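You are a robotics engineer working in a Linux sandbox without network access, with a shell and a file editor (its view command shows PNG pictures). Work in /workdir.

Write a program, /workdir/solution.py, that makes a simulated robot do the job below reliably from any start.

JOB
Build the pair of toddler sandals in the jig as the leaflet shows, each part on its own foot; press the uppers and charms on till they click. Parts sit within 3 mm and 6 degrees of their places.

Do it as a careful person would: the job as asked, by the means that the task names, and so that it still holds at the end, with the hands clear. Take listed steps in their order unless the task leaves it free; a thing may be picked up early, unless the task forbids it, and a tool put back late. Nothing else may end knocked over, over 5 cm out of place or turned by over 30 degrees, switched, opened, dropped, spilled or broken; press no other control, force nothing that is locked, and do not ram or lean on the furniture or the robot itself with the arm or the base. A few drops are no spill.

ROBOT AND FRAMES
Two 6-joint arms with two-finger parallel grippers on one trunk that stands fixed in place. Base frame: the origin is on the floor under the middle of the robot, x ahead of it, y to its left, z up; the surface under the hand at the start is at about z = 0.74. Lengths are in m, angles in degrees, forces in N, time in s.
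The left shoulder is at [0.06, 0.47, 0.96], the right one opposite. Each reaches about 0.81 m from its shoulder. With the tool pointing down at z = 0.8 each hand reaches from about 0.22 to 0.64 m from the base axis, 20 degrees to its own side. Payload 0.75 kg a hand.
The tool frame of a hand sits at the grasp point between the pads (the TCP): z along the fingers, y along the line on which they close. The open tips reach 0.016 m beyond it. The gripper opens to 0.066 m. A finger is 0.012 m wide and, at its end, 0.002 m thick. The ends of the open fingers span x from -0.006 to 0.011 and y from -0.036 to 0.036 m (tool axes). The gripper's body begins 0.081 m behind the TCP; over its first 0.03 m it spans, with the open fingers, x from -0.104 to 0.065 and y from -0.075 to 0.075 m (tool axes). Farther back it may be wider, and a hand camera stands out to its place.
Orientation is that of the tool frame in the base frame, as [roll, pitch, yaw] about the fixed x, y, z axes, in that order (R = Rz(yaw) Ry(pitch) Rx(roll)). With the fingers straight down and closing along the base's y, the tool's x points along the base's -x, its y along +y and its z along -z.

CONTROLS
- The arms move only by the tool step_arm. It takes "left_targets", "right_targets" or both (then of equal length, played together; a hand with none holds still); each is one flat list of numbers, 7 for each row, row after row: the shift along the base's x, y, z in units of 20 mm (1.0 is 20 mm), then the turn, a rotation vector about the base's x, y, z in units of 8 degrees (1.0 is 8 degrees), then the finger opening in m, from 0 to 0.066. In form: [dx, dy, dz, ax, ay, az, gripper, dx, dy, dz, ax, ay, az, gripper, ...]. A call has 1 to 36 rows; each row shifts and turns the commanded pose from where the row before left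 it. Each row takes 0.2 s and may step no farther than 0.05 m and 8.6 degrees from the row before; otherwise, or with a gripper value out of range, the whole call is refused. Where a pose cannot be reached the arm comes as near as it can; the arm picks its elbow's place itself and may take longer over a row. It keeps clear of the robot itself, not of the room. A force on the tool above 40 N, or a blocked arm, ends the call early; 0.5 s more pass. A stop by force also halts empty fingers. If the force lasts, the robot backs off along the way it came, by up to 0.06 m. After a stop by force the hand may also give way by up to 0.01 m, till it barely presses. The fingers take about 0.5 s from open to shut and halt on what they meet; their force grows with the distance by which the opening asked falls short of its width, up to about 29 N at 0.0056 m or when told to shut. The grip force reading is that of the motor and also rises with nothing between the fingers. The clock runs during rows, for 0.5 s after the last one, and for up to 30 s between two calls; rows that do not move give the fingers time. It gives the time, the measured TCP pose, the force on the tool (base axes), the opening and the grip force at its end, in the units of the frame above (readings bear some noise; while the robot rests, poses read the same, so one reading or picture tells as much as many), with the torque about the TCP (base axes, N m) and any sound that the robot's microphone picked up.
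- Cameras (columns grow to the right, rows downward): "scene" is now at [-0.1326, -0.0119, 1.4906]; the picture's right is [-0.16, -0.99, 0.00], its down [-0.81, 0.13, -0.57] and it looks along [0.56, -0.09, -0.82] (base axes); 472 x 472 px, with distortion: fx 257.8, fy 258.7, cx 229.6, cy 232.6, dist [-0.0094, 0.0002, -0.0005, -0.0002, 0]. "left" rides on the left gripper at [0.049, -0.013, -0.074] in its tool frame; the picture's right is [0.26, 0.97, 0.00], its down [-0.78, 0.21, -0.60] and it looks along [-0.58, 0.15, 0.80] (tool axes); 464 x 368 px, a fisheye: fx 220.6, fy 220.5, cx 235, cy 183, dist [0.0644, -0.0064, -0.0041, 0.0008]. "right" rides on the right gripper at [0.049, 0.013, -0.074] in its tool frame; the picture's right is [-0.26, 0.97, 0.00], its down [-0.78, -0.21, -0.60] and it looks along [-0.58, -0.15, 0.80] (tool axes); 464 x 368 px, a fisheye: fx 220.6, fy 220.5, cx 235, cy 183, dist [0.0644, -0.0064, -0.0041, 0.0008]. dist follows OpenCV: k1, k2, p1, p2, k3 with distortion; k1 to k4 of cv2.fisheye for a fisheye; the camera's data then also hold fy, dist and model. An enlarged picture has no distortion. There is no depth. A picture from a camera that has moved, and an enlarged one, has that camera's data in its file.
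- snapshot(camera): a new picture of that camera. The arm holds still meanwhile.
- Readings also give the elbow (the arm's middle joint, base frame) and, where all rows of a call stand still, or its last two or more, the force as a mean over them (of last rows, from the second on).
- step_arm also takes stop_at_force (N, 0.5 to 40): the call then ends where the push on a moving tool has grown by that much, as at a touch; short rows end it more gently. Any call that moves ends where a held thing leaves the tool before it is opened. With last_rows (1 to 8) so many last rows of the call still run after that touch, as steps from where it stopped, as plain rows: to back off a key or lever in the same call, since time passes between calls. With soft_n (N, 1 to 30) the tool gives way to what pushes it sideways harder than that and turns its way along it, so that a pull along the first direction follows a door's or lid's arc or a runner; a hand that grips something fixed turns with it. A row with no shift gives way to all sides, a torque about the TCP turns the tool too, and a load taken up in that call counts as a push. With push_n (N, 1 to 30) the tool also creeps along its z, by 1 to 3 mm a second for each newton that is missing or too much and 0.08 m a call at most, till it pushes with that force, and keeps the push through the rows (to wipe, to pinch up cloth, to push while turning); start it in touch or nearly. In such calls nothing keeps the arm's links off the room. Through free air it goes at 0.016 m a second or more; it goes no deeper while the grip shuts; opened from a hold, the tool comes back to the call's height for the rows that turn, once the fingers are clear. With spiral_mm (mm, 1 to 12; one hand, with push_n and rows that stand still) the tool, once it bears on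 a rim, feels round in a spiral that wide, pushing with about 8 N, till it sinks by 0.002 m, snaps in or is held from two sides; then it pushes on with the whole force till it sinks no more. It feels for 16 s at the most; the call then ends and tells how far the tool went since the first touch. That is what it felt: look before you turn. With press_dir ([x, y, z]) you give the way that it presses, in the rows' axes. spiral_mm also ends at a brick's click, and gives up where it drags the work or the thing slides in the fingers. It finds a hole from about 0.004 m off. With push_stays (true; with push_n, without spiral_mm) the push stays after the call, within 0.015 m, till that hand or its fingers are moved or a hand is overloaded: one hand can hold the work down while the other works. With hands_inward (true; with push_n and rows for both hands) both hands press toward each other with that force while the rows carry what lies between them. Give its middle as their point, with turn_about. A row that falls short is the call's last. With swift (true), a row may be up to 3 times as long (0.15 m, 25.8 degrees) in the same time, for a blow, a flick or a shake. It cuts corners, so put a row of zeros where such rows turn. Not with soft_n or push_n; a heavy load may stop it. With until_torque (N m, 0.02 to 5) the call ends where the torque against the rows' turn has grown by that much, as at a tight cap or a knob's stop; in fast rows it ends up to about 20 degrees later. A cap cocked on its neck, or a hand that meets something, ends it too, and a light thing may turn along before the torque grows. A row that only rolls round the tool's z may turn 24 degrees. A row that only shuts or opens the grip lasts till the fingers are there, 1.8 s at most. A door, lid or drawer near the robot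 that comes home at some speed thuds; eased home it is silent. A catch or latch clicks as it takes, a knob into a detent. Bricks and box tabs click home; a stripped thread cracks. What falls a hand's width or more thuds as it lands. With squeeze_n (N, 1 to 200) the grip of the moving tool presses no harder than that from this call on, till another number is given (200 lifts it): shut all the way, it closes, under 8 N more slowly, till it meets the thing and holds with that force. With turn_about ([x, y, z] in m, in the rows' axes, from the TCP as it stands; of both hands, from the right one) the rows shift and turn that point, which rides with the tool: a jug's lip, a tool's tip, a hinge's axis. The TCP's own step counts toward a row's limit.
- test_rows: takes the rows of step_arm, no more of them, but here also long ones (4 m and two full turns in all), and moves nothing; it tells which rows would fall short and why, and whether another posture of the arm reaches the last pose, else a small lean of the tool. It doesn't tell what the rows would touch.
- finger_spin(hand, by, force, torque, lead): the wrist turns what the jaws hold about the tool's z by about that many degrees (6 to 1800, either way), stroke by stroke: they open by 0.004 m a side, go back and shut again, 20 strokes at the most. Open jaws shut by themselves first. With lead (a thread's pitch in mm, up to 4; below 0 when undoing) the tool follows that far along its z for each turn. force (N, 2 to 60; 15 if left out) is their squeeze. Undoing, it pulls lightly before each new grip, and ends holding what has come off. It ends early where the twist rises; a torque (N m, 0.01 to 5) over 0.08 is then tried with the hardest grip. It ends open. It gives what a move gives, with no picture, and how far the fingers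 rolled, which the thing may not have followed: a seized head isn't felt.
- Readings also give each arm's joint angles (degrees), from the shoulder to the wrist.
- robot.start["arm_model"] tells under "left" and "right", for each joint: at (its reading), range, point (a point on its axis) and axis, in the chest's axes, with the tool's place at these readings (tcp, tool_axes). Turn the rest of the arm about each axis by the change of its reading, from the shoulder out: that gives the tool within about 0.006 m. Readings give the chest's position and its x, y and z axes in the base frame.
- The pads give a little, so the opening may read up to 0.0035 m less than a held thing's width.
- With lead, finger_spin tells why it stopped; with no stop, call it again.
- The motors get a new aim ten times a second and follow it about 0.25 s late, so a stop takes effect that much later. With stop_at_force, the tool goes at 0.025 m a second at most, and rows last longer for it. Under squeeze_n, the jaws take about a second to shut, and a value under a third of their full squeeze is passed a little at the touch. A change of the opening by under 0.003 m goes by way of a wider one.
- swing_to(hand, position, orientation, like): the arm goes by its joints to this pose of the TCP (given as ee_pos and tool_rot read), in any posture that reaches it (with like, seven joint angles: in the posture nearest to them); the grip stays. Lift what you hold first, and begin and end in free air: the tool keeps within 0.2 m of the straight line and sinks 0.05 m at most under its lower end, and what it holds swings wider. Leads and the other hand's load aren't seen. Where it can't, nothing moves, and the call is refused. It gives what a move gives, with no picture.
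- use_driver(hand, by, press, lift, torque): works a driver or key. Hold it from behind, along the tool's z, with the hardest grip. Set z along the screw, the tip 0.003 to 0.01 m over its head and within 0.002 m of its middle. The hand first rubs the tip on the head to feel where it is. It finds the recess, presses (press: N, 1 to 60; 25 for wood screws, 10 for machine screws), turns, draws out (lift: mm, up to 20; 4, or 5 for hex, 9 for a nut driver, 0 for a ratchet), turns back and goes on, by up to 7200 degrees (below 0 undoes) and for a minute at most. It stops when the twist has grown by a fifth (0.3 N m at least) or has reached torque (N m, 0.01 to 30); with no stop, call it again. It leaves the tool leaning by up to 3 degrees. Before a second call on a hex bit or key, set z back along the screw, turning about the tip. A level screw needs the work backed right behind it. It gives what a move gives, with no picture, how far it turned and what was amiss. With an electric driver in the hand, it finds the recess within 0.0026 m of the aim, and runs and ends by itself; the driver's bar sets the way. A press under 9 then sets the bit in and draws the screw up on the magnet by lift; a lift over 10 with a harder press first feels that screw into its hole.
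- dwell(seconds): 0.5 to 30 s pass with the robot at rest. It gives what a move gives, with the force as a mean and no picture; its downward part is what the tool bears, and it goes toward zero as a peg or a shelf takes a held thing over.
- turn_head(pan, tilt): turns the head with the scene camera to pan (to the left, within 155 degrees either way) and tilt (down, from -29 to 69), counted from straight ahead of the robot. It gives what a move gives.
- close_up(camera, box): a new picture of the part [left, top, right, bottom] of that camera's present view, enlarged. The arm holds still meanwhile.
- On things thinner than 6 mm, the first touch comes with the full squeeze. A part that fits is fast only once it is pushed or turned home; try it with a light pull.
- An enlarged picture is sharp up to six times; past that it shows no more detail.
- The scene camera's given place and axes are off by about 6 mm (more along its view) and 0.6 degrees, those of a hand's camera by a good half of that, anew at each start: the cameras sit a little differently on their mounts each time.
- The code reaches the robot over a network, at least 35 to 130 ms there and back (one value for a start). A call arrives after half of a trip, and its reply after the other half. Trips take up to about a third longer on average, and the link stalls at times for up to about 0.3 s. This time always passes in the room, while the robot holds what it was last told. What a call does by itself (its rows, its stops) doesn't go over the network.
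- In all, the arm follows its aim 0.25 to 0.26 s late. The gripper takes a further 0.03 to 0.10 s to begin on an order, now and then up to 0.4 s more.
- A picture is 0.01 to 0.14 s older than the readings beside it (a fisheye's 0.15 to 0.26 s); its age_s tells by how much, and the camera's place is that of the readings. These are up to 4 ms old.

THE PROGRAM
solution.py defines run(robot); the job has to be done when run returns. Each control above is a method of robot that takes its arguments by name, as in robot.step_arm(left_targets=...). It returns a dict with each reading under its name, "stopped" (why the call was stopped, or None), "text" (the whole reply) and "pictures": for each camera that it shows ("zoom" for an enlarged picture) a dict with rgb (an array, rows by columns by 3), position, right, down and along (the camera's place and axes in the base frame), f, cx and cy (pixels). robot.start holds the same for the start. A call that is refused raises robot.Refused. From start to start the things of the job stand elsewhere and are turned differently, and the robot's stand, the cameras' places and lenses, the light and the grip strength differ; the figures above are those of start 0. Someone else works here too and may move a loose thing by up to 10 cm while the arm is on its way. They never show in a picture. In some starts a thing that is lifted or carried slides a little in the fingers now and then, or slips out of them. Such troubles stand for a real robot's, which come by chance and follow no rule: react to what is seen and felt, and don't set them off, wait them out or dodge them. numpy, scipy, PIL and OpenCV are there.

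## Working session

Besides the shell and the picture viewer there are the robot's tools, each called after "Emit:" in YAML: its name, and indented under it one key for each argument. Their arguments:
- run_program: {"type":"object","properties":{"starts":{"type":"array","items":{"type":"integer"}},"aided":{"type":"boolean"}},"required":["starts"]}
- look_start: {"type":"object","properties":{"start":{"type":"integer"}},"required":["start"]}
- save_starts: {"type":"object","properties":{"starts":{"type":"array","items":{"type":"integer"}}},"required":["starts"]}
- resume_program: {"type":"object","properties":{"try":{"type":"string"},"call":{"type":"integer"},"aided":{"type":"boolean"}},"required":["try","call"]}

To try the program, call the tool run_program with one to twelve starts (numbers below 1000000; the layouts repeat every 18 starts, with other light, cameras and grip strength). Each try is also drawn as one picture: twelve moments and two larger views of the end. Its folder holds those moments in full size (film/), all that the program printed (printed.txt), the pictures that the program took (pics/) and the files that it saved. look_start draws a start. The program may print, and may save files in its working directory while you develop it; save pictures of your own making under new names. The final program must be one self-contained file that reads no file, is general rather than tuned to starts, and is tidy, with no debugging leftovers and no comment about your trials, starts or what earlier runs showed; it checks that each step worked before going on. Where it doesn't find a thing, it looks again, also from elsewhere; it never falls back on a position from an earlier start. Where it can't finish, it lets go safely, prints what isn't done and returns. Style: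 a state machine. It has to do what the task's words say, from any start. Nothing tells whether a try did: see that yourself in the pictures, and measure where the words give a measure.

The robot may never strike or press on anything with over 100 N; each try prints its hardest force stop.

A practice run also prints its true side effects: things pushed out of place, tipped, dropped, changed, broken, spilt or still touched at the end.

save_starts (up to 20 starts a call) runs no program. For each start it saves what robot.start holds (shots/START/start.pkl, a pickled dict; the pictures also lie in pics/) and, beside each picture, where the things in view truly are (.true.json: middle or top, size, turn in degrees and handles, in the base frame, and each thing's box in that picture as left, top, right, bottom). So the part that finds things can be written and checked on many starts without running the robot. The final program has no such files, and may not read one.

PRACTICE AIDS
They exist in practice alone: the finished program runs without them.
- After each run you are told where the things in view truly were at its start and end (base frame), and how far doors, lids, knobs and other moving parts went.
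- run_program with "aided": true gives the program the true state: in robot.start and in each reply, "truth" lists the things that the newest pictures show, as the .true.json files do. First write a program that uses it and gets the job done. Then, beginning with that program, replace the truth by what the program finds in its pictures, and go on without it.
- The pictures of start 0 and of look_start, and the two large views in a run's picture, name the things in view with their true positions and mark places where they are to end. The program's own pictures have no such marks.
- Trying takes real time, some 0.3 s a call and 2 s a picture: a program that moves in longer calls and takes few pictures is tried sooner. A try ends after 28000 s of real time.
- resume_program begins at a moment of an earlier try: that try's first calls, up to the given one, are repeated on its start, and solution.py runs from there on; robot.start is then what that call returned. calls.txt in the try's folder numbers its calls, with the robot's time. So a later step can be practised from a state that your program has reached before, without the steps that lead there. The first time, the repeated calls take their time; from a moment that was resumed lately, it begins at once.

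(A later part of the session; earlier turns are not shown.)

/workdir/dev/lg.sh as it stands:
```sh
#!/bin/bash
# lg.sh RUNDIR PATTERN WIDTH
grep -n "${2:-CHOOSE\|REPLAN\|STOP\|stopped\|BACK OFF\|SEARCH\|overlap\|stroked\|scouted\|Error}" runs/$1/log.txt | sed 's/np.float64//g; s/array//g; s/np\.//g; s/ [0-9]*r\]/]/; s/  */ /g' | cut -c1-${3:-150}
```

Emit:
run_program:
  starts: [19,51,53,29]
  aided: true

```text
start 19: the program ran to its end; ended at 1245 s after 830 calls; force stops 0; side effects: none; picture: runs/031_start19/film.png
truly, at the start (base frame, m): left outsole middle [0.54, 0.175, 0.755], turned -90.0 degrees; left midsole middle [0.582, -0.308, 0.744], turned -109.0 degrees; left footbed middle [0.705, 0.406, 0.744], turned -160.0 degrees; heel cushion middle [0.432, 0.253, 0.744], turned 126.0 degrees; ball cushion middle [0.418, 0.143, 0.744], turned 52.0 degrees; right outsole middle [0.569, -0.432, 0.755], turned 95.0 degrees; right midsole middle [0.612, 0.269, 0.744], turned -88.0 degrees; right footbed middle [0.525, -0.181, 0.744], turned -96.0 degrees; heel cushion middle [0.332, -0.329, 0.744], turned -171.0 degrees; ball cushion middle [0.356, -0.154, 0.744], turned -59.0 degrees; left toe cap middle [0.389, -0.269, 0.757], turned -93.0 degrees; clover charm middle [0.359, -0.425, 0.744], turned 4.0 degrees; left instep strap middle [0.3, 0.097, 0.762], turned -126.0 degrees; star charm middle [0.45, 0.448, 0.744], turned -146.0 degrees; left heel cup middle [0.35, -0.063, 0.76], turned -38.0 degrees; right toe cap middle [0.392, 0.341, 0.757], turned 50.0 degrees
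truly, at the end (base frame, m): left outsole middle [0.509, 0.047, 0.765], turned -90.0 degrees; left midsole middle [0.509, 0.047, 0.762], turned -90.0 degrees; left footbed middle [0.509, 0.047, 0.77], turned -90.0 degrees; right outsole middle [0.511, -0.067, 0.765], turned -90.0 degrees; right midsole middle [0.511, -0.067, 0.762], turned -90.0 degrees; right footbed middle [0.51, -0.067, 0.77], turned -90.0 degrees; ball cushion middle [0.541, -0.066, 0.762], turned 89.0 degrees; left toe cap middle [0.57, -0.244, 0.749], turned -119.0 degrees; clover charm middle [0.359, -0.425, 0.744], turned 4.0 degrees; left instep strap middle [0.3, 0.097, 0.762], turned -126.0 degrees; star charm middle [0.45, 0.448, 0.744], turned -146.0 degrees; left heel cup middle [0.35, -0.063, 0.76], turned -38.0 degrees; right toe cap middle [0.392, 0.341, 0.757], turned 50.0 degrees; flower charm middle [0.455, 0.362, 0.744], turned -170.0 degrees; right instep strap middle [0.399, -0.531, 0.762], turned 84.0 degrees; heart charm middle [0.296, 0.181, 0.744], turned -13.0 degrees
not done: left toe cap, right toe cap, left heel cup, right heel cup, left strap, right strap, left clover, left star, right flower, right heart

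start 51: the program ran to its end; ended at 1868 s after 945 calls; force stops 0; side effects: none; picture: runs/031_start51/film.png
truly, at the start (base frame, m): left outsole middle [0.51, 0.018, 0.755], turned 106.0 degrees; left midsole middle [0.548, -0.437, 0.744], turned -89.0 degrees; left footbed middle [0.526, 0.213, 0.744], turned -91.0 degrees; heel cushion middle [0.39, 0.214, 0.744], turned -74.0 degrees; ball cushion middle [0.339, -0.123, 0.744], turned 125.0 degrees; right outsole middle [0.663, -0.558, 0.755], turned -72.0 degrees; right midsole middle [0.533, 0.128, 0.744], turned -89.0 degrees; right footbed middle [0.533, -0.331, 0.744], turned -89.0 degrees; heel cushion middle [0.319, -0.277, 0.744], turned 166.0 degrees; ball cushion middle [0.335, -0.219, 0.744], turned 22.0 degrees; left toe cap middle [0.373, -0.426, 0.757], turned -36.0 degrees; clover charm middle [0.308, -0.578, 0.744], turned 43.0 degrees; left instep strap middle [0.333, 0.139, 0.762], turned -123.0 degrees; star charm middle [0.644, 0.203, 0.744], turned 132.0 degrees; left heel cup middle [0.339, -0.346, 0.76], turned 90.0 degrees; right toe cap middle [0.341, 0.315, 0.757], turned -66.0 degrees
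truly, at the end (base frame, m): left outsole middle [0.509, -0.104, 0.765], turned -91.0 degrees; left midsole middle [0.51, -0.104, 0.762], turned -91.0 degrees; left footbed middle [0.51, -0.105, 0.77], turned -91.0 degrees; right outsole middle [0.509, -0.217, 0.765], turned -90.0 degrees; right midsole middle [0.51, -0.216, 0.762], turned -90.0 degrees; right footbed middle [0.509, -0.217, 0.77], turned -91.0 degrees; left toe cap middle [0.569, -0.106, 0.791], turned -90.0 degrees; left instep strap middle [0.515, -0.104, 0.797], turned -91.0 degrees; left heel cup middle [0.455, -0.104, 0.794], turned -91.0 degrees; right toe cap middle [0.569, -0.217, 0.791], turned -90.0 degrees; flower charm middle [0.56, -0.216, 0.808], turned -29.0 degrees; right instep strap middle [0.515, -0.217, 0.797], turned -91.0 degrees; heart charm middle [0.515, -0.218, 0.819], turned -91.0 degrees; right heel cup middle [0.455, -0.217, 0.794], turned -89.0 degrees; charm pack middle [0.36, 0.665, 0.749], turned -6.0 degrees; balm tin middle [0.35, 0.77, 0.749], turned -90.0 degrees
both sandals are built

start 53: the program ran to its end; ended at 1822 s after 898 calls; force stops 0; side effects: none; picture: runs/031_start53/film.png
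truly, at the start (base frame, m): left outsole middle [0.58, 0.166, 0.755], turned -80.0 degrees; left midsole middle [0.674, -0.306, 0.744], turned 90.0 degrees; left footbed middle [0.605, 0.419, 0.744], turned 178.0 degrees; heel cushion middle [0.373, 0.133, 0.744], turned -142.0 degrees; ball cushion middle [0.471, -0.191, 0.744], turned -1.0 degrees; right outsole middle [0.649, -0.438, 0.755], turned -125.0 degrees; right midsole middle [0.587, 0.284, 0.744], turned -86.0 degrees; right footbed middle [0.584, -0.191, 0.744], turned -96.0 degrees; ball cushion middle [0.452, 0.158, 0.744], turned 72.0 degrees; left toe cap middle [0.517, -0.292, 0.757], turned -3.0 degrees; clover charm middle [0.376, 0.067, 0.744], turned 15.0 degrees; left instep strap middle [0.487, 0.492, 0.762], turned -164.0 degrees; star charm middle [0.378, 0.37, 0.744], turned -116.0 degrees; left heel cup middle [0.355, -0.104, 0.76], turned 49.0 degrees; right toe cap middle [0.409, 0.46, 0.757], turned -72.0 degrees; flower charm middle [0.434, 0.396, 0.744], turned -28.0 degrees
truly, at the end (base frame, m): left outsole middle [0.56, 0.046, 0.765], turned -91.0 degrees; left midsole middle [0.56, 0.045, 0.762], turned -91.0 degrees; left footbed middle [0.56, 0.045, 0.77], turned -91.0 degrees; right outsole middle [0.559, -0.067, 0.765], turned -90.0 degrees; right midsole middle [0.56, -0.068, 0.762], turned -90.0 degrees; right footbed middle [0.559, -0.068, 0.77], turned -90.0 degrees; left toe cap middle [0.619, 0.044, 0.791], turned -91.0 degrees; left instep strap middle [0.566, 0.046, 0.797], turned -91.0 degrees; left heel cup middle [0.506, 0.047, 0.794], turned -91.0 degrees; right toe cap middle [0.619, -0.067, 0.791], turned -90.0 degrees; flower charm middle [0.61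, -0.066, 0.808], turned -90.0 degrees; right instep strap middle [0.565, -0.067, 0.797], turned -90.0 degrees; heart charm middle [0.565, -0.068, 0.819], turned -90.0 degrees; right heel cup middle [0.506, -0.067, 0.794], turned -90.0 degrees; charm pack middle [0.41, 0.815, 0.749], turned -6.0 degrees
both sandals are built

start 29: the program ran to its end; ended at 1643 s after 811 calls; force stops 0; side effects: none; picture: runs/031_start29/film.png
truly, at the start (base frame, m): left outsole middle [0.574, 0.162, 0.755], turned -85.0 degrees; left midsole middle [0.607, -0.279, 0.744], turned -82.0 degrees; left footbed middle [0.726, 0.423, 0.744], turned -155.0 degrees; heel cushion middle [0.385, 0.158, 0.744], turned 127.0 degrees; ball cushion middle [0.344, 0.04, 0.744], turned -70.0 degrees; right outsole middle [0.522, -0.409, 0.755], turned -96.0 degrees; right midsole middle [0.599, 0.288, 0.744], turned -89.0 degrees; right footbed middle [0.58, -0.168, 0.744], turned -73.0 degrees; heel cushion middle [0.435, -0.231, 0.744], turned -120.0 degrees; ball cushion middle [0.403, -0.055, 0.744], turned 174.0 degrees; left toe cap middle [0.505, -0.557, 0.757], turned -24.0 degrees; clover charm middle [0.484, -0.34, 0.744], turned 104.0 degrees; left instep strap middle [0.453, 0.261, 0.762], turned 172.0 degrees; star charm middle [0.345, 0.318, 0.744], turned 7.0 degrees; left heel cup middle [0.443, -0.169, 0.76], turned -8.0 degrees; right toe cap middle [0.463, 0.395, 0.757], turned -172.0 degrees
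truly, at the end (base frame, m): left outsole middle [0.559, 0.046, 0.765], turned -90.0 degrees; left midsole middle [0.56, 0.045, 0.762], turned -90.0 degrees; left footbed middle [0.56, 0.046, 0.77], turned -90.0 degrees; right outsole middle [0.559, -0.067, 0.765], turned -90.0 degrees; right midsole middle [0.56, -0.067, 0.762], turned -90.0 degrees; right footbed middle [0.559, -0.067, 0.77], turned -91.0 degrees; left toe cap middle [0.619, 0.045, 0.791], turned -91.0 degrees; clover charm middle [0.61, 0.045, 0.808], turned 90.0 degrees; left instep strap middle [0.565, 0.046, 0.797], turned -90.0 degrees; star charm middle [0.566, 0.046, 0.819], turned -162.0 degrees; left heel cup middle [0.506, 0.046, 0.794], turned -91.0 degrees; right toe cap middle [0.619, -0.067, 0.791], turned -90.0 degrees; flower charm middle [0.61, -0.066, 0.808], turned -152.0 degrees; right instep strap middle [0.565, -0.067, 0.797], turned -90.0 degrees; heart charm middle [0.565, -0.068, 0.819], turned -90.0 degrees; right heel cup middle [0.505, -0.067, 0.794], turned -90.0 degrees
both sandals are built
```

```bash
cd /workdir && dev/lg.sh 031_start19 "CHOOSE\|REPLAN\|STOP\|stopped\|BACK OFF\|SEARCH\|overlap\|stroked\|scouted\|Error\|CLEAR\|TEXT\|examine" 230 | head -120
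```

```text
9:[53 60s] CHOOSE left outsole [('left', 22, 0.7, [0.54, 0.17], 48), ('left', 22, 0.7, [0.51, 0.05], 48)]
29:[79 109s] CHOOSE right outsole [('right', 12, 2.1, [0.57, -0.43], 48), ('right', 12, 0.9, [0.51, -0.07], 48)]
48:[103 156s] CHOOSE left midsole [('right', 22, 0.4, [0.59, -0.31], 48), ('right', 22, 0.4, [0.3, -0.17], 48), ('left', 30, 0.9, [0.3, -0.17], 48), ('left', 30, 0.7, [0.51, 0.05], 48)]
63:[122 192s] CHOOSE left midsole [('left', 22, 1.1, [0.3, -0.16], 48), ('left', 22, 0.4, [0.51, 0.05], 48)]
83:[148 247s] CHOOSE right midsole [('left', 22, 0.4, [0.61, 0.27], 48), ('left', 22, 1.2, [0.29, -0.17], 48), ('right', 22, 0.4, [0.29, -0.17], 48), ('right', 22, 0.4, [0.51, -0.07], 48)]
97:[164 282s] CHOOSE right midsole [('right', 22, 0.4, [0.3, -0.17], 48), ('right', 22, 0.4, [0.51, -0.07], 48)]
118:[190 334s] CHOOSE left ball cushion [('left', 22, 0.7, [0.42, 0.14], 27), ('left', 22, 1.4, [0.54, 0.05], 27)]
119:[194 345s] examine left ball cushion {'left ball cushion': ((1.27), False, 0)} [ 0.35 -1.07 0. -0. -0. -3.57]
130:NEW KEYS {'stopped in row 16 (left hand)': 'the held thing left the tool; the commanded pose is now the measured one'}
131: [204] STOP stopped in row 16 (left hand): the held thing left the tool; the commanded pose is now the measured one
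132:stopped: stopped in row 16 (left hand): the held thing left the tool; the commanded pose is now the measured one
139:[210 378s] overlap 0.96 0.4 [-0.73 0.68 0. ] yaw 28.8 0.33 4.031992281019958 true-est [-4.78 3.15 5.16] yaw 4.7 tilt 29
143:[218 398s] stroked [ 0.7 -0.6 2.8] [ 4.11 -3.88 3.57] 0.11462533743833428 0.0
150:[223 411s] overlap 1.0 0.33 [-0.69 0.72 0. ] yaw 8.2 0.33 3.54027181099896 true-est [-3.5 3.02 5.16] yaw -1.5 tilt 25
154:[231 433s] stroked [-2.2 1.4 12.2] [-2.69 2.97 -0.62] -12.173217258250451 -12.318426486249201
161:[235 442s] overlap 0.85 0.0 [0. 0. 0.] yaw 5.7 0.7 1.0528493436931352 true-est [-3.3 0.99 0.15] yaw 2.5 tilt 0
165:[243 464s] stroked [-1.8 2.8 11.6] [-2.29 1.5 -0.82] -8.248010936614746 -8.504425209454611
172:[247 472s] overlap 0.92 0.0 [0. 0. 0.] yaw 4.3 0.84 1.1073635486564655 true-est [-3.19 0.94 0.15] yaw -0.6 tilt 0
173:[247 472s] CHOOSE right ball cushion [('right', 22, 0.4, [0.36, -0.16], 27), ('right', 22, 0.6, [0.54, -0.07], 27)]
174:[251 483s] examine right ball cushion {'right ball cushion': ((1.29), False, 0)} [ -0.12 -0.92 0. -0. 0. -10.16]
178:[251 483s] CHOOSE right ball cushion [('right', 22, 0.4, [0.36, -0.16], 27), ('right', 22, 0.6, [0.54, -0.07], 27)]
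192:NEW KEYS {'stopped in row 10 (right hand)': 'the held thing left the tool; the commanded pose is now the measured one'}
193: [270] STOP stopped in row 10 (right hand): the held thing left the tool; the commanded pose is now the measured one
194:stopped: stopped in row 10 (right hand): the held thing left the tool; the commanded pose is now the measured one
201:[276 530s] overlap 0.88 0.33 [ 0.91 0.42 -0. ] yaw 3.1 0.34 3.0909837746320767 true-est [0.29 2.03 5.16] yaw -0.2 tilt 22
205:[285 552s] stroked [1.8 1.3 3.8] [-1.27 0.37 2.39] 0.16833868570528315 0.0
212:[290 565s] overlap 1.0 0.0 [0. 0. 0.] yaw -2.2 0.44 1.3824866612139057 true-est [-0.13 2. 4.16] yaw 0.5 tilt 17
213:[290 565s] CHOOSE left heel cushion [('right', 28, 0.7, [0.34, -0.33], 25), ('right', 28, 0.8, [0.46, 0.05], 25)]
214:[293 572s] examine left heel cushion {'left heel cushion': ((1.25), False, 0)} [-0.41 0.75 0. -0. -0. 3.28]
244:[320 624s] overlap 1.0 0.0 [0. 0. 0.] yaw 0.4 0.66 0.7265753005589494 true-est [-2.36 2.48 0.14] yaw -0.5 tilt 0
245:[320 624s] CHOOSE right heel cushion [('left', 34, 1.0, [0.43, 0.25], 25), ('left', 34, 0.9, [0.46, -0.07], 25)]
246:[324 636s] examine right heel cushion {'right heel cushion': ((1.28), False, 0)} [-0.08 -0.57 0. -0. 0. -3.37]
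278:[353 693s] overlap 1.0 0.0 [0. 0. 0.] yaw -0.7 0.61 0.7713051780228939 true-est [-1.44 1.53 0.15] yaw -0.4 tilt 0
279:[353 693s] CHOOSE left footbed None
284:[361 714s] stroked [ 5. -0.6 4.9] [-68.58 67.57 -0.59] 0.0802808529589368 0.0
296:[368 721s] SEARCH missing []
297:[368 721s] CHOOSE left footbed [('left', 22, 0.5, [0.64, 0.47], 48), ('left', 22, 0.4, [0.51, 0.05], 48)]
319:[396 777s] CHOOSE right footbed [('right', 22, 0.4, [0.53, -0.18], 48), ('right', 22, 0.4, [0.51, -0.07], 48)]
339:[425 837s] CHOOSE left toe cap [('right', 12, 1.9, [0.38, -0.27], 61), ('right', 12, 2.0, [0.29, -0.16], 61), ('left', 36, 2.0, [0.29, -0.16], 61), ('left', 36, 0.9, [0.56, 0.05], 61)]
340:[427 846s] examine left toe cap {'left toe cap': ((1.2), False, 0), 'right toe cap': ((0.86), False, 0)} [ 1.52 -0.49 0. -0. -0. -0.31]
348:NEW KEYS {'stopped in row 9 (right hand)': 'the held thing left the tool; the commanded pose is now the measured one'}
349: [433] STOP stopped in row 9 (right hand): the held thing left the tool; the commanded pose is now the measured one
350:stopped: stopped in row 9 (right hand): the held thing left the tool; the commanded pose is now the measured one
360:[449 866s] SEARCH missing ['left toe cap']
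363:[452 875s] scouted [ 0.46 -0.27 0.76] ((0.67), (0.46), True_, 137, ([ 0.46, -0.27, 0.75])) true-est [-4.25 2.51 2.57] yaw 15.7 tilt 139
364:[452 875s] CHOOSE left toe cap None
374:[466 881s] SEARCH missing ['left toe cap']
377:[469 889s] scouted [ 0.46 -0.27 0.76] ((0.68), (0.47), True_, 138, ([ 0.46, -0.27, 0.75])) true-est [-4.33 2.35 2.49] yaw 15.0 tilt 139
378:[469 889s] CHOOSE left toe cap None
388:[483 895s] SEARCH missing ['left toe cap']
391:[486 903s] scouted [ 0.46 -0.27 0.76] ((0.67), (0.46), True_, 137, ([ 0.46, -0.27, 0.75])) true-est [-4.44 2.15 2.5 ] yaw 13.5 tilt 139
392:[486 903s] CHOOSE left toe cap None
402:[500 909s] SEARCH missing ['left toe cap']
405:[503 917s] scouted [ 0.46 -0.27 0.76] ((0.67), (0.46), True_, 137, ([ 0.46, -0.27, 0.75])) true-est [-4.53 2.26 2.54] yaw 14.2 tilt 139
406:[503 917s] CHOOSE left toe cap None
416:[517 923s] SEARCH missing ['left toe cap']
419:[520 931s] scouted [ 0.46 -0.27 0.76] ((0.66), (0.45), True_, 138, ([ 0.46, -0.27, 0.75])) true-est [-4.41 2.28 2.28] yaw 13.8 tilt 139
420:[520 931s] CHOOSE left toe cap None
430:[534 937s] SEARCH missing ['left toe cap']
433:[537 946s] scouted [ 0.46 -0.27 0.76] ((0.66), (0.45), True_, 137, ([ 0.46, -0.27, 0.75])) true-est [-4.35 2.25 2.46] yaw 14.7 tilt 139
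434:[537 946s] CHOOSE left toe cap None
444:[551 952s] SEARCH missing ['left toe cap']
447:[554 961s] scouted [ 0.46 -0.27 0.76] ((0.68), (0.47), True_, 137, ([ 0.46, -0.27, 0.75])) true-est [-4.5 2.37 2.69] yaw 14.9 tilt 139
448:[554 961s] CHOOSE left toe cap None
458:[568 967s] SEARCH missing ['left toe cap']
461:[571 976s] scouted [ 0.46 -0.27 0.76] ((0.67), (0.46), True_, 137, ([ 0.46, -0.27, 0.75])) true-est [-4.66 2.41 2.71] yaw 14.4 tilt 139
462:[571 976s] CHOOSE left toe cap None
472:[584 982s] SEARCH missing ['left toe cap']
475:[587 991s] scouted [ 0.46 -0.27 0.76] ((0.68), (0.47), True_, 138, ([ 0.46, -0.27, 0.75])) true-est [-4.58 2.18 2.69] yaw 13.6 tilt 139
476:[587 991s] CHOOSE left toe cap None
486:[601 997s] SEARCH missing ['left toe cap']
489:[604 1006s] scouted [ 0.46 -0.27 0.76] ((0.67), (0.46), True_, 137, ([ 0.46, -0.27, 0.75])) true-est [-4.72 2.42 2.46] yaw 15.6 tilt 139
490:[604 1006s] CHOOSE left toe cap None
500:[618 1012s] SEARCH missing ['left toe cap']
503:[621 1021s] scouted [ 0.46 -0.27 0.76] ((0.66), (0.46), True_, 138, ([ 0.46, -0.27, 0.75])) true-est [-4.6 2.25 2.16] yaw 14.4 tilt 139
504:[621 1021s] CHOOSE left toe cap None
514:[634 1028s] SEARCH missing ['left toe cap']
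517:[637 1036s] scouted [ 0.46 -0.27 0.76] ((0.64), (0.43), True_, 138, ([ 0.46, -0.27, 0.75])) true-est [-4.46 2.16 2.28] yaw 13.7 tilt 139
518:[637 1036s] CHOOSE left toe cap None
528:[651 1042s] SEARCH missing ['left toe cap']
531:[654 1052s] scouted [ 0.46 -0.27 0.76] ((0.66), (0.45), True_, 137, ([ 0.46, -0.27, 0.75])) true-est [-4.53 2.29 2.57] yaw 14.6 tilt 139
532:[654 1052s] CHOOSE left toe cap None
542:[668 1058s] SEARCH missing ['left toe cap']
545:[671 1067s] scouted [ 0.46 -0.27 0.76] ((0.66), (0.45), True_, 137, ([ 0.46, -0.27, 0.75])) true-est [-4.47 2.18 2.19] yaw 13.5 tilt 139
546:[671 1067s] CHOOSE left toe cap None
556:[685 1073s] SEARCH missing ['left toe cap']
559:[688 1082s] scouted [ 0.46 -0.27 0.76] ((0.67), (0.46), True_, 138, ([ 0.46, -0.27, 0.75])) true-est [-4.59 2.37 2.67] yaw 15.1 tilt 139
560:[688 1082s] CHOOSE left toe cap None
570:[702 1088s] SEARCH missing ['left toe cap']
573:[705 1098s] scouted [ 0.46 -0.27 0.76] ((0.66), (0.45), True_, 137, ([ 0.46, -0.27, 0.75])) true-est [-4.5 2.28 2.66] yaw 14.8 tilt 139
574:[705 1098s] CHOOSE left toe cap None
584:[719 1103s] SEARCH missing ['left toe cap']
587:[722 1112s] scouted [ 0.46 -0.27 0.76] ((0.67), (0.47), True_, 137, ([ 0.46, -0.27, 0.75])) true-est [-4.56 3.55 2.56] yaw 15.4 tilt 139
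588:[722 1112s] CHOOSE left toe cap None
598:[735 1118s] SEARCH missing ['left toe cap']
601:[738 1127s] scouted [ 0.46 -0.27 0.76] ((0.67), (0.46), True_, 138, ([ 0.46, -0.27, 0.75])) true-est [-4.48 3.03 2.21] yaw 14.8 tilt 139
602:[738 1127s] CHOOSE left toe cap None
612:[752 1133s] SEARCH missing ['left toe cap']
615:[755 1142s] scouted [ 0.46 -0.27 0.76] ((0.67), (0.46), True_, 138, ([ 0.46, -0.27, 0.75])) true-est [-4.54 3.75 2.25] yaw 15.5 tilt 139
616:[755 1142s] CHOOSE left toe cap ['righting', 'right', 138, 55, ([ 0.53, -0.23]), 0.0613]
617:[757 1150s] examine left toe cap {'left toe cap': ((1.02), True_, 139)} [-1. -0.07 -2.14 -1.76 0.3 -2.03]
629:[773 1180s] examine left toe cap {'left toe cap': ((0.58), True_, 139)} [ -8.89 21.66 32.44 -84.14 -8.6 -10.94]
633:[773 1180s] CHOOSE left toe cap None
643:[784 1188s] SEARCH missing ['left toe cap']
646:[787 1196s] scouted [ 0.57 -0.24 0.76] ((0.64), (0.43), True_, 138, ([ 0.57, -0.25, 0.75])) true-est [-4.11 2.44 2.51] yaw 12.3 tilt 139
647:[787 1196s] CHOOSE left toe cap None
657:[798 1202s] SEARCH missing ['left toe cap']
660:[801 1210s] scouted [ 0.57 -0.24 0.76] ((0.64), (0.44), True_, 139, ([ 0.57, -0.25, 0.75])) true-est [-4.04 1.97 2.76] yaw 12.0 tilt 139
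661:[801 1210s] CHOOSE left toe cap None
671:[812 1217s] SEARCH missing ['left toe cap']
674:[815 1225s] scouted [ 0.57 -0.24 0.76] ((0.63), (0.43), True_, 139, ([ 0.57, -0.25, 0.75])) true-est [-4.21 1.95 2.7 ] yaw 12.4 tilt 139
675:[815 1225s] CHOOSE left toe cap None
685:[826 1231s] SEARCH missing ['left toe cap']
688:[829 1239s] scouted [ 0.57 -0.24 0.76] ((0.64), (0.44), True_, 139, ([ 0.57, -0.25, 0.75])) true-est [-4.07 1.8 2.67] yaw 12.2 tilt 139
```

View /workdir/runs/031_start19/film.png

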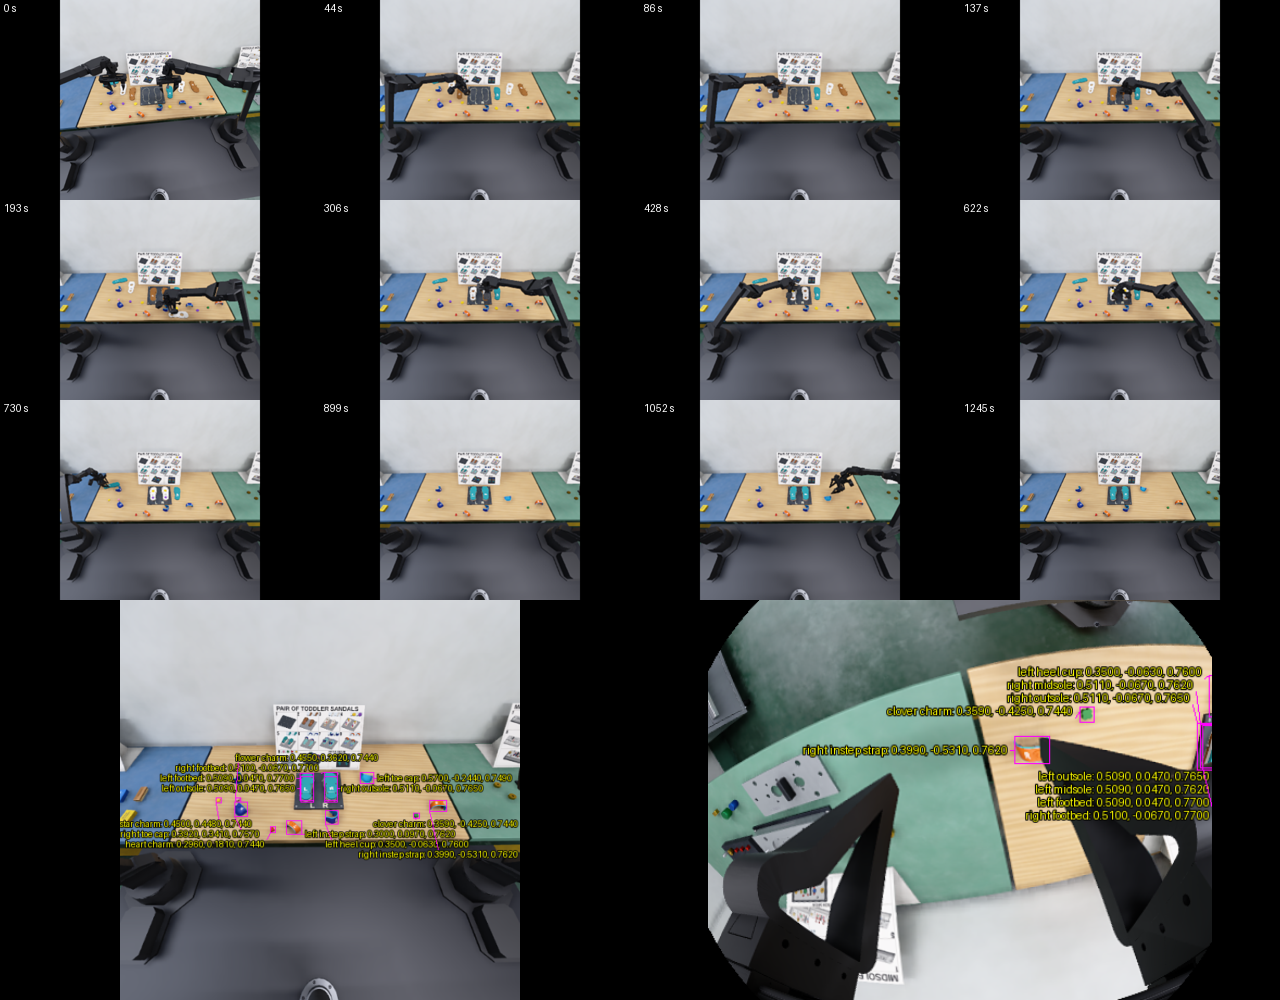

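```bash
cd /workdir && sed -n 339,366p runs/031_start19/log.txt | cut -c1-260; sed -n 616,636p runs/031_start19/log.txt | cut -c1-260; ls runs/031_start19/states | tr '\n' ' '; grep -n "def tumble" -A45 src/*.py | cut -c1-190; grep -n "def lying" -A8 src/*.py
```

```text
[425 837s 1212r] CHOOSE left toe cap [('right', 12, 1.9, [0.38, -0.27], 61), ('right', 12, 2.0, [0.29, -0.16], 61), ('left', 36, 2.0, [0.29, -0.16], 61), ('left', 36, 0.9, [0.56, 0.05], 61)]
[427 846s 1220r] examine left toe cap {'left toe cap': (np.float64(1.2), False, 0), 'right toe cap': (np.float64(0.86), False, 0)} [ 1.52 -0.49  0.   -0.   -0.   -0.31]
[427 846s 1220r] look#71 right blur 2.8 d [-0.36  0.31 -0.3  -0.   -0.07  0.11] Ljig:0.50/16 Lheel:0.50/16 Lclov:0.95/19
      focus 0.96/139 moved [-0.05  0.03 -0.   -0.    0.    0.05] true-est [-3.29  1.29 -0.5 ] yaw -0.6 tilt 0
[429 851s 1225r] look#72 right blur 2.4 d [0.04 0.08 0.08 0.02 0.03 0.01] Lclov:0.95/22
      focus 0.96/175 moved [-0.31  0.33  0.    0.    0.   -0.01] true-est [-3.64  0.99 -0.5 ] yaw -0.6 tilt 0
      settle [1.84 0.65]
[431 855s 1229r] at grasp -0.7 [-0.12  0.47  0.71 -0.2   0.1   0.17] [ 0.5  0.4 -0.2]
[432 857s 1231r] gripped 0.0605 0.0611 32.6
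NEW KEYS {'stopped in row 9 (right hand)': 'the held thing left the tool; the commanded pose is now the measured one'}
   [433] STOP stopped in row 9 (right hand): the held thing left the tool; the commanded pose is now the measured one
stopped: stopped in row 9 (right hand): the held thing left the tool; the commanded pose is now the measured one
      refresh right toe cap 0.92 85 [ 0.4 -0.4]
      refresh left heel cup 0.9 123 [-1.   0.2]
      refresh right heel cup 0.9 111 [-0.  -0.2]
      refresh left strap 0.8 132 [ 0.  -0.6]
      refresh right strap 0.91 135 [0.1 0.4]
      refresh left clover 1.0 30 [-0.   0.4]
      refresh left star 1.0 27 [ 0.2 -0.3]
      refresh right flower 0.92 26 [0.1 0. ]
      refresh right heart 1.0 25 [-0.4 -0.4]
[449 866s 1253r] SEARCH missing ['left toe cap']
[449 866s 1253r] SCOUT left toe cap [ 0.45 -0.27  0.76] 3
[451 875s 1258r] look#73 right blur 2.9 d [-0.1   0.27  0.05 -0.06 -0.04  0.02] Ljig:1.00/17
[452 875s 1260r] scouted [ 0.46 -0.27  0.76] (np.float64(0.67), np.float64(0.46), np.True_, 137, array([ 0.46, -0.27,  0.75])) true-est [-4.25  2.51  2.57] yaw 15.7 tilt 139
[452 875s 1261r] CHOOSE left toe cap None
      refresh right toe cap 0.92 88 [ 0.4 -0.4]
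      refresh left heel cup 0.9 123 [-1.   0.2]
[755 1142s 1732r] CHOOSE left toe cap ['righting', 'right', 138, 55, array([ 0.53, -0.23]), 0.0613]
[757 1150s 1740r] examine left toe cap {'left toe cap': (np.float64(1.02), np.True_, 139)} [-1.   -0.07 -2.14 -1.76  0.3  -2.03]
[757 1150s 1740r] look#92 right blur 3.3 d [ 0.3   0.62  0.32 -0.1  -0.1  -0.  ] Ljig:0.74/31
      focus 0.88/113 moved [ 0.2   0.12 -0.08  0.14  0.05 -0.57] true-est [-2.43  3.5   0.83] yaw 19.8 tilt 139
[759 1155s 1744r] look#93 right blur 2.4 d [-0.1  -0.03 -0.24  0.05 -0.04  0.03] Ljig:0.71/14 Lheel:0.84/49 Lclov:0.44/16
      focus 0.81/124 moved [-0.27 -0.44  0.06 -0.62 -0.07  2.63] true-est [-2.55  2.77  0.71] yaw 17.3 tilt 139
      settle [1.9  0.93]
      settle [2.54 1.02]
[763 1163s 1749r] at grasp 0.9 [-1.06  0.67 -0.17 -0.03 -0.04  0.04] [-3.5 -1.3  0.3]
[764 1164s 1751r] gripped 0.0589 0.0613 33.2
[767 1171s 1761r] look#94 right blur 2.7 d [ 0.41  1.59  1.1  -0.04  0.23 -0.26] Ljig:0.33/49 Routs:0.38/16 Rfoot:0.24/17
      held 0.64/135 moved [ 0.4  -1.16 -1.49 -1.14 -2.77  1.53] true-est [-3.83  3.54  0.46] yaw -1.1 tilt 54
[769 1176s 1767r] set down [ 1.82 -0.94  2.11] [2.  1.5 0. ]
[773 1180s 1775r] examine left toe cap {'left toe cap': (np.float64(0.58), np.True_, 139)} [ -8.89  21.66  32.44 -84.14  -8.6  -10.94]
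[773 1180s 1776r] look#95 right blur 2.3 d [ 2.    1.15 -0.6   0.15 -0.23 -0.  ] Ljig:0.44/59 Routs:0.85/20 Rfoot:0.87/47
      focus 0.43/406 moved [ 0.53 -0.77  0.11 -0.09 -0.25  0.02] true-est [-5.15  5.03  1.25] yaw 12.1 tilt 139
[773 1180s 1776r] INSPECT left toe cap loose [ -8.54  21.68  33.31 -84.26  -8.78 -10.75] 0.43 False 0
[773 1180s 1776r] CHOOSE left toe cap None
      refresh right toe cap 0.92 87 [ 0.4 -0.4]
      refresh left heel cup 0.9 123 [-0.6  0.4]
      refresh right heel cup 0.9 111 [-0.  -0.2]
0053.pkl 0079.pkl 0103.pkl 0122.pkl 0148.pkl 0164.pkl 0190.pkl 0247.pkl 0251.pkl 0290.pkl 0320.pkl 0353.pkl 0368.pkl 0396.pkl 0425.pkl 0452.pkl 0469.pkl 0486.pkl 0503.pkl 0520.pkl 0537.pkl 0554.pkl 0571.pkl 0587.pkl 0604.pkl 0621.pkl 0637.pkl 0654.pkl 0671.pkl 0688.pkl 0705.pkl 0722.pkl 0738.pkl 0755.pkl 0773.pkl 0787.pkl 0801.pkl 0815.pkl 0829.pkl src/45_find.py:102:def tumble(kind, foot, R):
src/45_find.py-103-    """The tilt at which a part that is let go on the table comes to rest, and how far its weight falls till then."""
src/45_find.py-104-    ups, height, ends = balance(kind, foot, 8)
src/45_find.py-105-    k = (ups @ R[2]).argmax()
src/45_find.py-106-    return np.degrees(np.arccos(ups[ends[k], 2])), height[k] - height[ends[k]]
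src/45_find.py-107-
src/45_find.py-108-
src/45_find.py-109-def rests_seen_as(mesh, T, picture, eye, terrain):
src/45_find.py-110-    """Bodies that a picture shows like a mesh at T: flat on what is lowest or highest under it, or aslant between."""
src/45_find.py-111-    middle, points = apply(T, mesh.middle), apply(T, mesh.cloud(2 * MM)[0])
src/45_find.py-112-    sight = (eye @ picture.mount)[:3, 3] - middle
src/45_find.py-113-    low, high = np.percentile(terrain.under(points), (15, 99.5))
src/45_find.py-114-    guesses = [(low, 0.02, 8 * (tilt_of(T) > 1) + 0.02)]
src/45_find.py-115-    if high - low > 3 * MM:
src/45_find.py-116-        guesses += [(high, *guesses[0][1:]), ((low + high) / 2, (high - low) / 2 / MM, 15)]
src/45_find.py-117-    bodies = []
src/45_find.py-118-    for floor, z, tilt in guesses:
src/45_find.py-119-        guess = shifted(T, sight / sight[2] * (floor - points[:, 2].min()))
src/45_find.py-120-        bodies.append(Body(mesh, guess, flat_doubt(guess, 4, 15, z + tilt / 4, tilt)))
src/45_find.py-121-        bodies[-1].askew = tilt > 1
src/45_find.py-122-    return bodies
src/45_find.py-123-
src/45_find.py-124-
src/45_find.py-125-def identify(picture, eye, kind, foot, point, span, others=(), terrain=None):
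src/45_find.py-126-    """The body of this kind and foot that best fits the picture near a point; its `score` tells how well.
src/45_find.py-127-
src/45_find.py-128-    It lies upright on the table, or, given the terrain, in any way and on anything."""
src/45_find.py-129-    mesh, floor = mesh_for(kind, foot), TABLE
src/45_find.py-130-    turns = [turn('z', yaw) for yaw in range(0, KINDS[kind][1], 12)]
src/45_find.py-131-    if terrain:
src/45_find.py-132-        turns += [turn('z', yaw) @ lie for lie in toppled_lies(kind, foot) for yaw in range(0, 360, 12)]
src/45_find.py-133-        floor = np.median(terrain.under(ring(oval(point[:2], mesh.radius / 2), 0)))
src/45_find.py-134-        point = picture.ground(eye, picture.where(eye, point), floor + mesh.middle[2])
src/45_find.py-135-    most = (4 if kind in UPPERS + ('jig',) else 2) * (2 if terrain else 1)
src/45_find.py-136-    starts, tried = [], []
src/45_find.py-137-    for rough, T in rough_matches(picture, eye, kind, mesh, [lying(mesh, point, R, floor) for R in turns], span):
src/45_find.py-138-        if len(starts) == most or rough < max([0.2] + [0.7 * b.rough for b in tried]):
src/45_find.py-139-            break
src/45_find.py-140-        if all(gap(other, T)[1] > 25 for other in starts):
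src/45_find.py-141-            doubt = flat_doubt(T, 4, 30 if kind in CUSHIONS else 10, z=8 if kind == 'jig' else 0.02)
src/45_find.py-142-            step = max(1.0, picture.sharpness(eye, T[:3, 3]) * MM)
src/45_find.py-143-            for body in rests_seen_as(mesh, T, picture, eye, terrain) if terrain else [Body(mesh, T, doubt)]:
src/45_find.py-144-                fit([picture], eye, None, [body, *others], (6 * step, 4 * step, 3, 2.5), spacing=3 if mesh.radius < 0.05 else 5)
src/45_find.py-145-                body.rough, body.score = rough, body.support + 0.3 * rough - 0.05 * body.askew
src/45_find.py-146-                tried.append(body)
src/45_find.py-147-            starts.append(body.T)
src/45_find.py:45:def lying(mesh, xy, R, floor=TABLE):
src/45_find.py-46-    """The pose of a mesh that rests on a level floor, turned by R, with its middle above xy."""
src/45_find.py-47-    middle = R @ mesh.middle
src/45_find.py-48-    return pose((xy[0] - middle[0], xy[1] - middle[1], floor - (mesh.vertices @ R[2]).min()), R)
src/45_find.py-49-
src/45_find.py-50-
src/45_find.py-51-def rough_matches(picture, eye, kind, mesh, poses, span):
src/45_find.py-52-    """Slides each pose of a mesh by up to `span` to where its colours match best; gives (score, pose), best first."""
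src/45_find.py-53-    spot = apply(poses[0], mesh.middle)
```

```bash
cd /workdir && cat src/30_shapes.py; cat dev/t_right.py
```

```text
# ---------------------------------------------------------------- the parts' shapes
# All in mm for the left foot, in the axes of its sole: x to the right, y to the toe. The right foot is its mirror.

#PARAMS
THICK, ROUNDING = 8.0, 2.5  # of the flat parts, and of a cushion's edges
# each charm's colour, its number of lobes and the direction of the first one
CHARMS = {'clover': ('green', 4, 45), 'star': ('yellow', 5, 90), 'flower': ('pink', 6, 0), 'heart': ('red', 1, -90)}


def sole_outline(n=96):
    points = np.reshape(S['outline'], (-1, 2))
    spline = CubicSpline(np.arange(len(points) + 1), np.r_[points, points[:1]], bc_type='periodic')
    return spline(np.linspace(0, len(points), n, endpoint=False))


def pegs():
    return np.reshape(S['pegs'], (3, 2, 2))


def level(z):
    return lambda xy, lift: ring(xy, z + lift)


def sole_mesh(kind, foot):
    mesh = Mesh()
    colour = {'outsole': 'brown', 'midsole': 'white', 'footbed': 'teal'}[kind]
    mesh.prism(sole_outline(), 0, THICK, colour, 'any' if kind == 'midsole' else None)
    mesh.letter(foot, S['sole letter ' + foot], level(THICK), 'black' if kind == 'midsole' else 'white', colour)
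    peg, shoulder, tip, hole = S['peg']
    for centre in pegs().reshape(-1, 2):
        if kind == 'outsole':
            mesh.post(centre, [(peg, THICK), (peg, shoulder), (0.5, tip)], colour, n=8)
        else:
            mesh.sheet(oval(centre, hole, n=12), THICK + 0.05, 'any', drawn=True)
    if kind == 'midsole':
        for x, y, a, b in (S['ball hole'], S['heel hole']):
            mesh.sheet(oval((x, y), a, b, 32), THICK + 0.05, 'any', drawn=True)
    return mesh.finish(foot)


def cushion_mesh(kind):
    mesh = Mesh()
    colour = 'yellow' if kind == 'ball cushion' else 'purple'
    profile = [(0.7, 0), (0, 0.7), (0, THICK - 0.7), (0.7, THICK + 0.1)]
    mesh.skin([ring(oval((0, 0), *(S[kind] - inset), n=40), z) for inset, z in profile], colour)
    mesh.sheet(oval((0, 0), *(S[kind] - 0.7), n=40), THICK + 0.1, colour)
    return mesh.finish()


def charm_outline(kind):
    """A charm as it is worn. The radii of a lobed one run from the middle of a lobe to the notch beside it."""
    _, lobes, first_lobe = CHARMS[kind]
    if kind == 'heart':
        t = np.linspace(2 * np.pi, 0, 48, endpoint=False)
        wide, tall, lift = S[kind]
        rise = 13 * np.cos(t) - 5 * np.cos(2 * t) - 2 * np.cos(3 * t) - np.cos(4 * t)
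        return np.c_[wide * 16 * np.sin(t) ** 3, tall * rise + lift]
    period = np.r_[S[kind], S[kind][-2:0:-1]]
    angles = np.radians(first_lobe) + np.linspace(0, 2 * np.pi, len(period) * lobes, endpoint=False)
    return np.tile(period, lobes)[:, None] * np.c_[np.cos(angles), np.sin(angles)]


def charm_mesh(kind):
    mesh = Mesh()
    mesh.prism(charm_outline(kind), 0, THICK, CHARMS[kind][0])
    return mesh.finish()


def add_sockets(mesh, row, colour):
    radius, height = S['socket']
    for centre in pegs()[row]:
        mesh.post(centre, [(radius, 0), (radius, height)], colour, n=12)


def arched_mesh(kind, foot):
    """A toe cap or strap: arches across the sole, lined and trimmed in cyan, with a stud on top."""
    colour, row = ('navy', 0) if kind == 'toe cap' else ('orange', 1)
    stations = np.reshape(S[kind], (-1, 4))
    ys = stations[:, 0]
    section = PchipInterpolator(ys, stations[:, 1:])
    power, wall, trim, front_trim = S[kind + ' shell']
    t = np.linspace(0, np.pi, 21)
    t = t - 0.35 * np.sin(2 * t)
    across, up = np.sign(np.cos(t)) * np.abs(np.cos(t)) ** (2 / power), np.abs(np.sin(t)) ** (2 / power)

    def arch(y, inset=0.0):
        left, right, height = section(y)
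        half = (right - left) / 2 - inset
        return np.c_[(left + right) / 2 + half * across, np.full(len(t), y), max(height - inset, 0.1) * up]

    def on_top(xy, lift):
        left, right, height = section(xy[:, 1]).T
        u = np.abs(2 * xy[:, 0] - left - right) / (right - left)
        return ring(xy, height * (1 - u ** power) ** (1 / power) + lift)

    inner = np.r_[ys[0], ys[0] + trim, (ys[:-1] + ys[1:]) / 2, ys[1:-1], ys[-1] - front_trim, ys[-1]]
    inner = np.sort(inner)
    mesh = Mesh()
    outside = ['cyan'] + [colour] * (len(inner) - 3) + ['cyan']
    mesh.skin([arch(ys[0], wall)] + [arch(y) for y in inner] + [arch(y, wall) for y in ys[::-1]],
              ['cyan'] + outside + ['cyan'] * len(ys), closed=False)
    add_sockets(mesh, row, colour)
    x, y, seat = S[kind + ' stud']
    disc, stud, shoulder, tip = S['stud']
    mesh.post((x, y), [(disc, seat - 4), (disc, seat)], colour, n=16)
    mesh.post((x, y), [(stud, seat), (stud, seat + shoulder), (stud / 2, seat + tip)], colour)
    for layout in S[kind + ' letters ' + foot].reshape(2, -1):
        mesh.letter(foot, layout, on_top, 'white', colour)
    return mesh.finish(foot, (x, y, 0))


def heel_cup_mesh(foot):
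    """An upright wall round the heel."""
    table = np.reshape(S['heel cup'], (-1, 3))
    path = CubicSpline(np.arange(len(table)), table)(np.linspace(0, len(table) - 1, 2 * len(table) - 1))
    tangent = np.gradient(path[:, :2], axis=0)
    out = tangent[:, ::-1] * (1, -1) / np.linalg.norm(tangent, axis=1, keepdims=True)
    wall, trim, lean = S['heel cup shell']
    xy, top = path[:, :2], path[:, 2]
    high = xy + out * (lean * top / 40)[:, None]
    rings = [ring(xy, 0), ring(high, top - trim), ring(high, top), ring(high - wall * out, top), ring(xy - wall * out, 0)]
    mesh = Mesh()
    mesh.skin(rings, ['navy', 'cyan', 'cyan', 'cyan'], closed=False)
    add_sockets(mesh, 2, 'navy')
    back = np.abs(xy[:, 0]) < 19

    def on_back(xz, lift):
        return np.c_[xz[:, 0], np.interp(xz[:, 0], xy[back, 0], xy[back, 1]) - lean * xz[:, 1] / 40 - 0.2 - lift, xz[:, 1]]

    mesh.letter(foot, S['heel cup letter ' + foot], on_back, 'white', 'navy')
    return mesh.finish(foot, (*pegs()[2].mean(0), 0))


def jig_mesh():
    """The jig's plate with its printed outlines."""
    mesh = Mesh()
    half_x, half_y, thick, foot_x, foot_y, line = S['jig']
    plate = np.array([(-half_x, -half_y), (half_x, -half_y), (half_x, half_y), (-half_x, half_y)])
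    mesh.prism(plate, -thick, 0, 'grey')
    outline = sole_outline()
    width = S['jig line'][0]
    for side in (1, -1):
        bands = [(outline + d * normals(outline) + (-foot_x, foot_y)) * (side, 1) for d in (line - width, line + width)]
        mesh.skin([ring(band, 0.05) for band in bands], 'white')
    for centre in S['jig pins'].reshape(-1, 2):
        mesh.post(centre, S['jig pin'].reshape(-1, 2), 'any', n=8)
    left, right = S['jig letters'].reshape(2, -1)
    mesh.letter('L', left, level(0), 'white', 'grey')
    mesh.letter('R', right, lambda xy, lift: ring(xy * (-1, 1), lift), 'white', 'grey')
    return mesh.finish(origin=(0, 0, -thick))


@lru_cache(maxsize=None)
def mesh_for(kind, foot):
    if kind == 'jig':
        return jig_mesh()
    if kind in ('outsole', 'midsole', 'footbed'):
        return sole_mesh(kind, foot)
    if kind in ('toe cap', 'strap'):
        return arched_mesh(kind, foot)
    if kind == 'heel cup':
        return heel_cup_mesh(foot)
    return charm_mesh(kind) if kind in CHARMS else cushion_mesh(kind)


def finger_sections(opening):
    """Cross-sections of both fingers in the tool's axes, from the tip back."""
    z, back, front, inner, outer = np.reshape(S['finger'], (-1, 5)).T
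    corners = np.array([(back, inner, z), (front, inner, z), (front, outer, z), (back, outer, z)]).transpose(2, 0, 1)
    return [(corners + (0, opening / MM / 2, 0)) * (1, side, 1) for side in (1, -1)]


def fingers_mesh(opening):
    mesh = Mesh()
    for sections in finger_sections(opening):
        mesh.skin(np.r_[[np.tile(sections[0].mean(0), (4, 1)) + 0.01 * (sections[0] - sections[0].mean(0))], sections], 'black')
    return mesh.finish()
exec(open('/workdir/dev/t_plan.py').read().split("if __name__")[0])
arms=[A('left'),A('right')]; rng=np.random.default_rng(1)
for st in (2,7):
  b=bench_of(st)
  for p in b.parts:
    if p.T is None: p.T=b.seat(p)
  for kind,foot in (('toe cap','R'),('strap','L'),('heel cup','L'),('star','L'),('ball cushion','L')):
    p=b.part(kind,foot); keep=p.T; lies=toppled_lies(*p.shape)
    if kind=='star': lies=lies[:2]+[turn('y',180)]
    if kind=='ball cushion': lies=lies[:2]
    spots=open_spots(b,Terrain(b,without=[p]),p)
    for R in lies:
        out=[]; t0=time.time()
        for _ in range(3):
            xy=[s for s,c in spots if c<1 and 0.3<s[0]<0.55]; xy=xy[rng.integers(len(xy))]
            p.T=lying(p.mesh,xy,turn('z',rng.uniform(0,360))@R)
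            leg=plan_righting(b,arms,p); out.append(leg and (leg.route[3],round(leg.route[5]*1e3),round(float(leg.grasp.T[0,1]),2)))
        print(st,kind,round(tilt_of(R)),'x-slope',round(R[2,0],2),out,round((time.time()-t0)/3,1),flush=True)
    p.T=keep
  p=b.part('midsole','L'); p.state='held'
  for lean in (-60,-45,53,70):
    g=[g for g in grasps_for(*p.shape) if abs(np.degrees(np.arcsin(g.T[2,0]))-22)<1][0]
    g=Grasp(g.T@pose((0,0,.012))@pose(R=turn('y',lean-22))@pose((0,0,-.012)),g.width); t0=time.time(); ter=Terrain(b)
    leg=lay_down(ter,arms[0],p,g,open_spots(b,ter,p),180); print('slid',lean,leg and leg.route,round(time.time()-t0,1))
for shape in (('toe cap','L'),('strap','L'),('heel cup','L'),('star','L'),('midsole','L')):
    print(shape,[(a,round(tumble(*shape,turn('x',a))[0]),round(tumble(*shape,turn('x',a))[1]*1e3)) for a in (-96,-70,-54,-42,-33,-20,20,33,42,54,70,96)])
```

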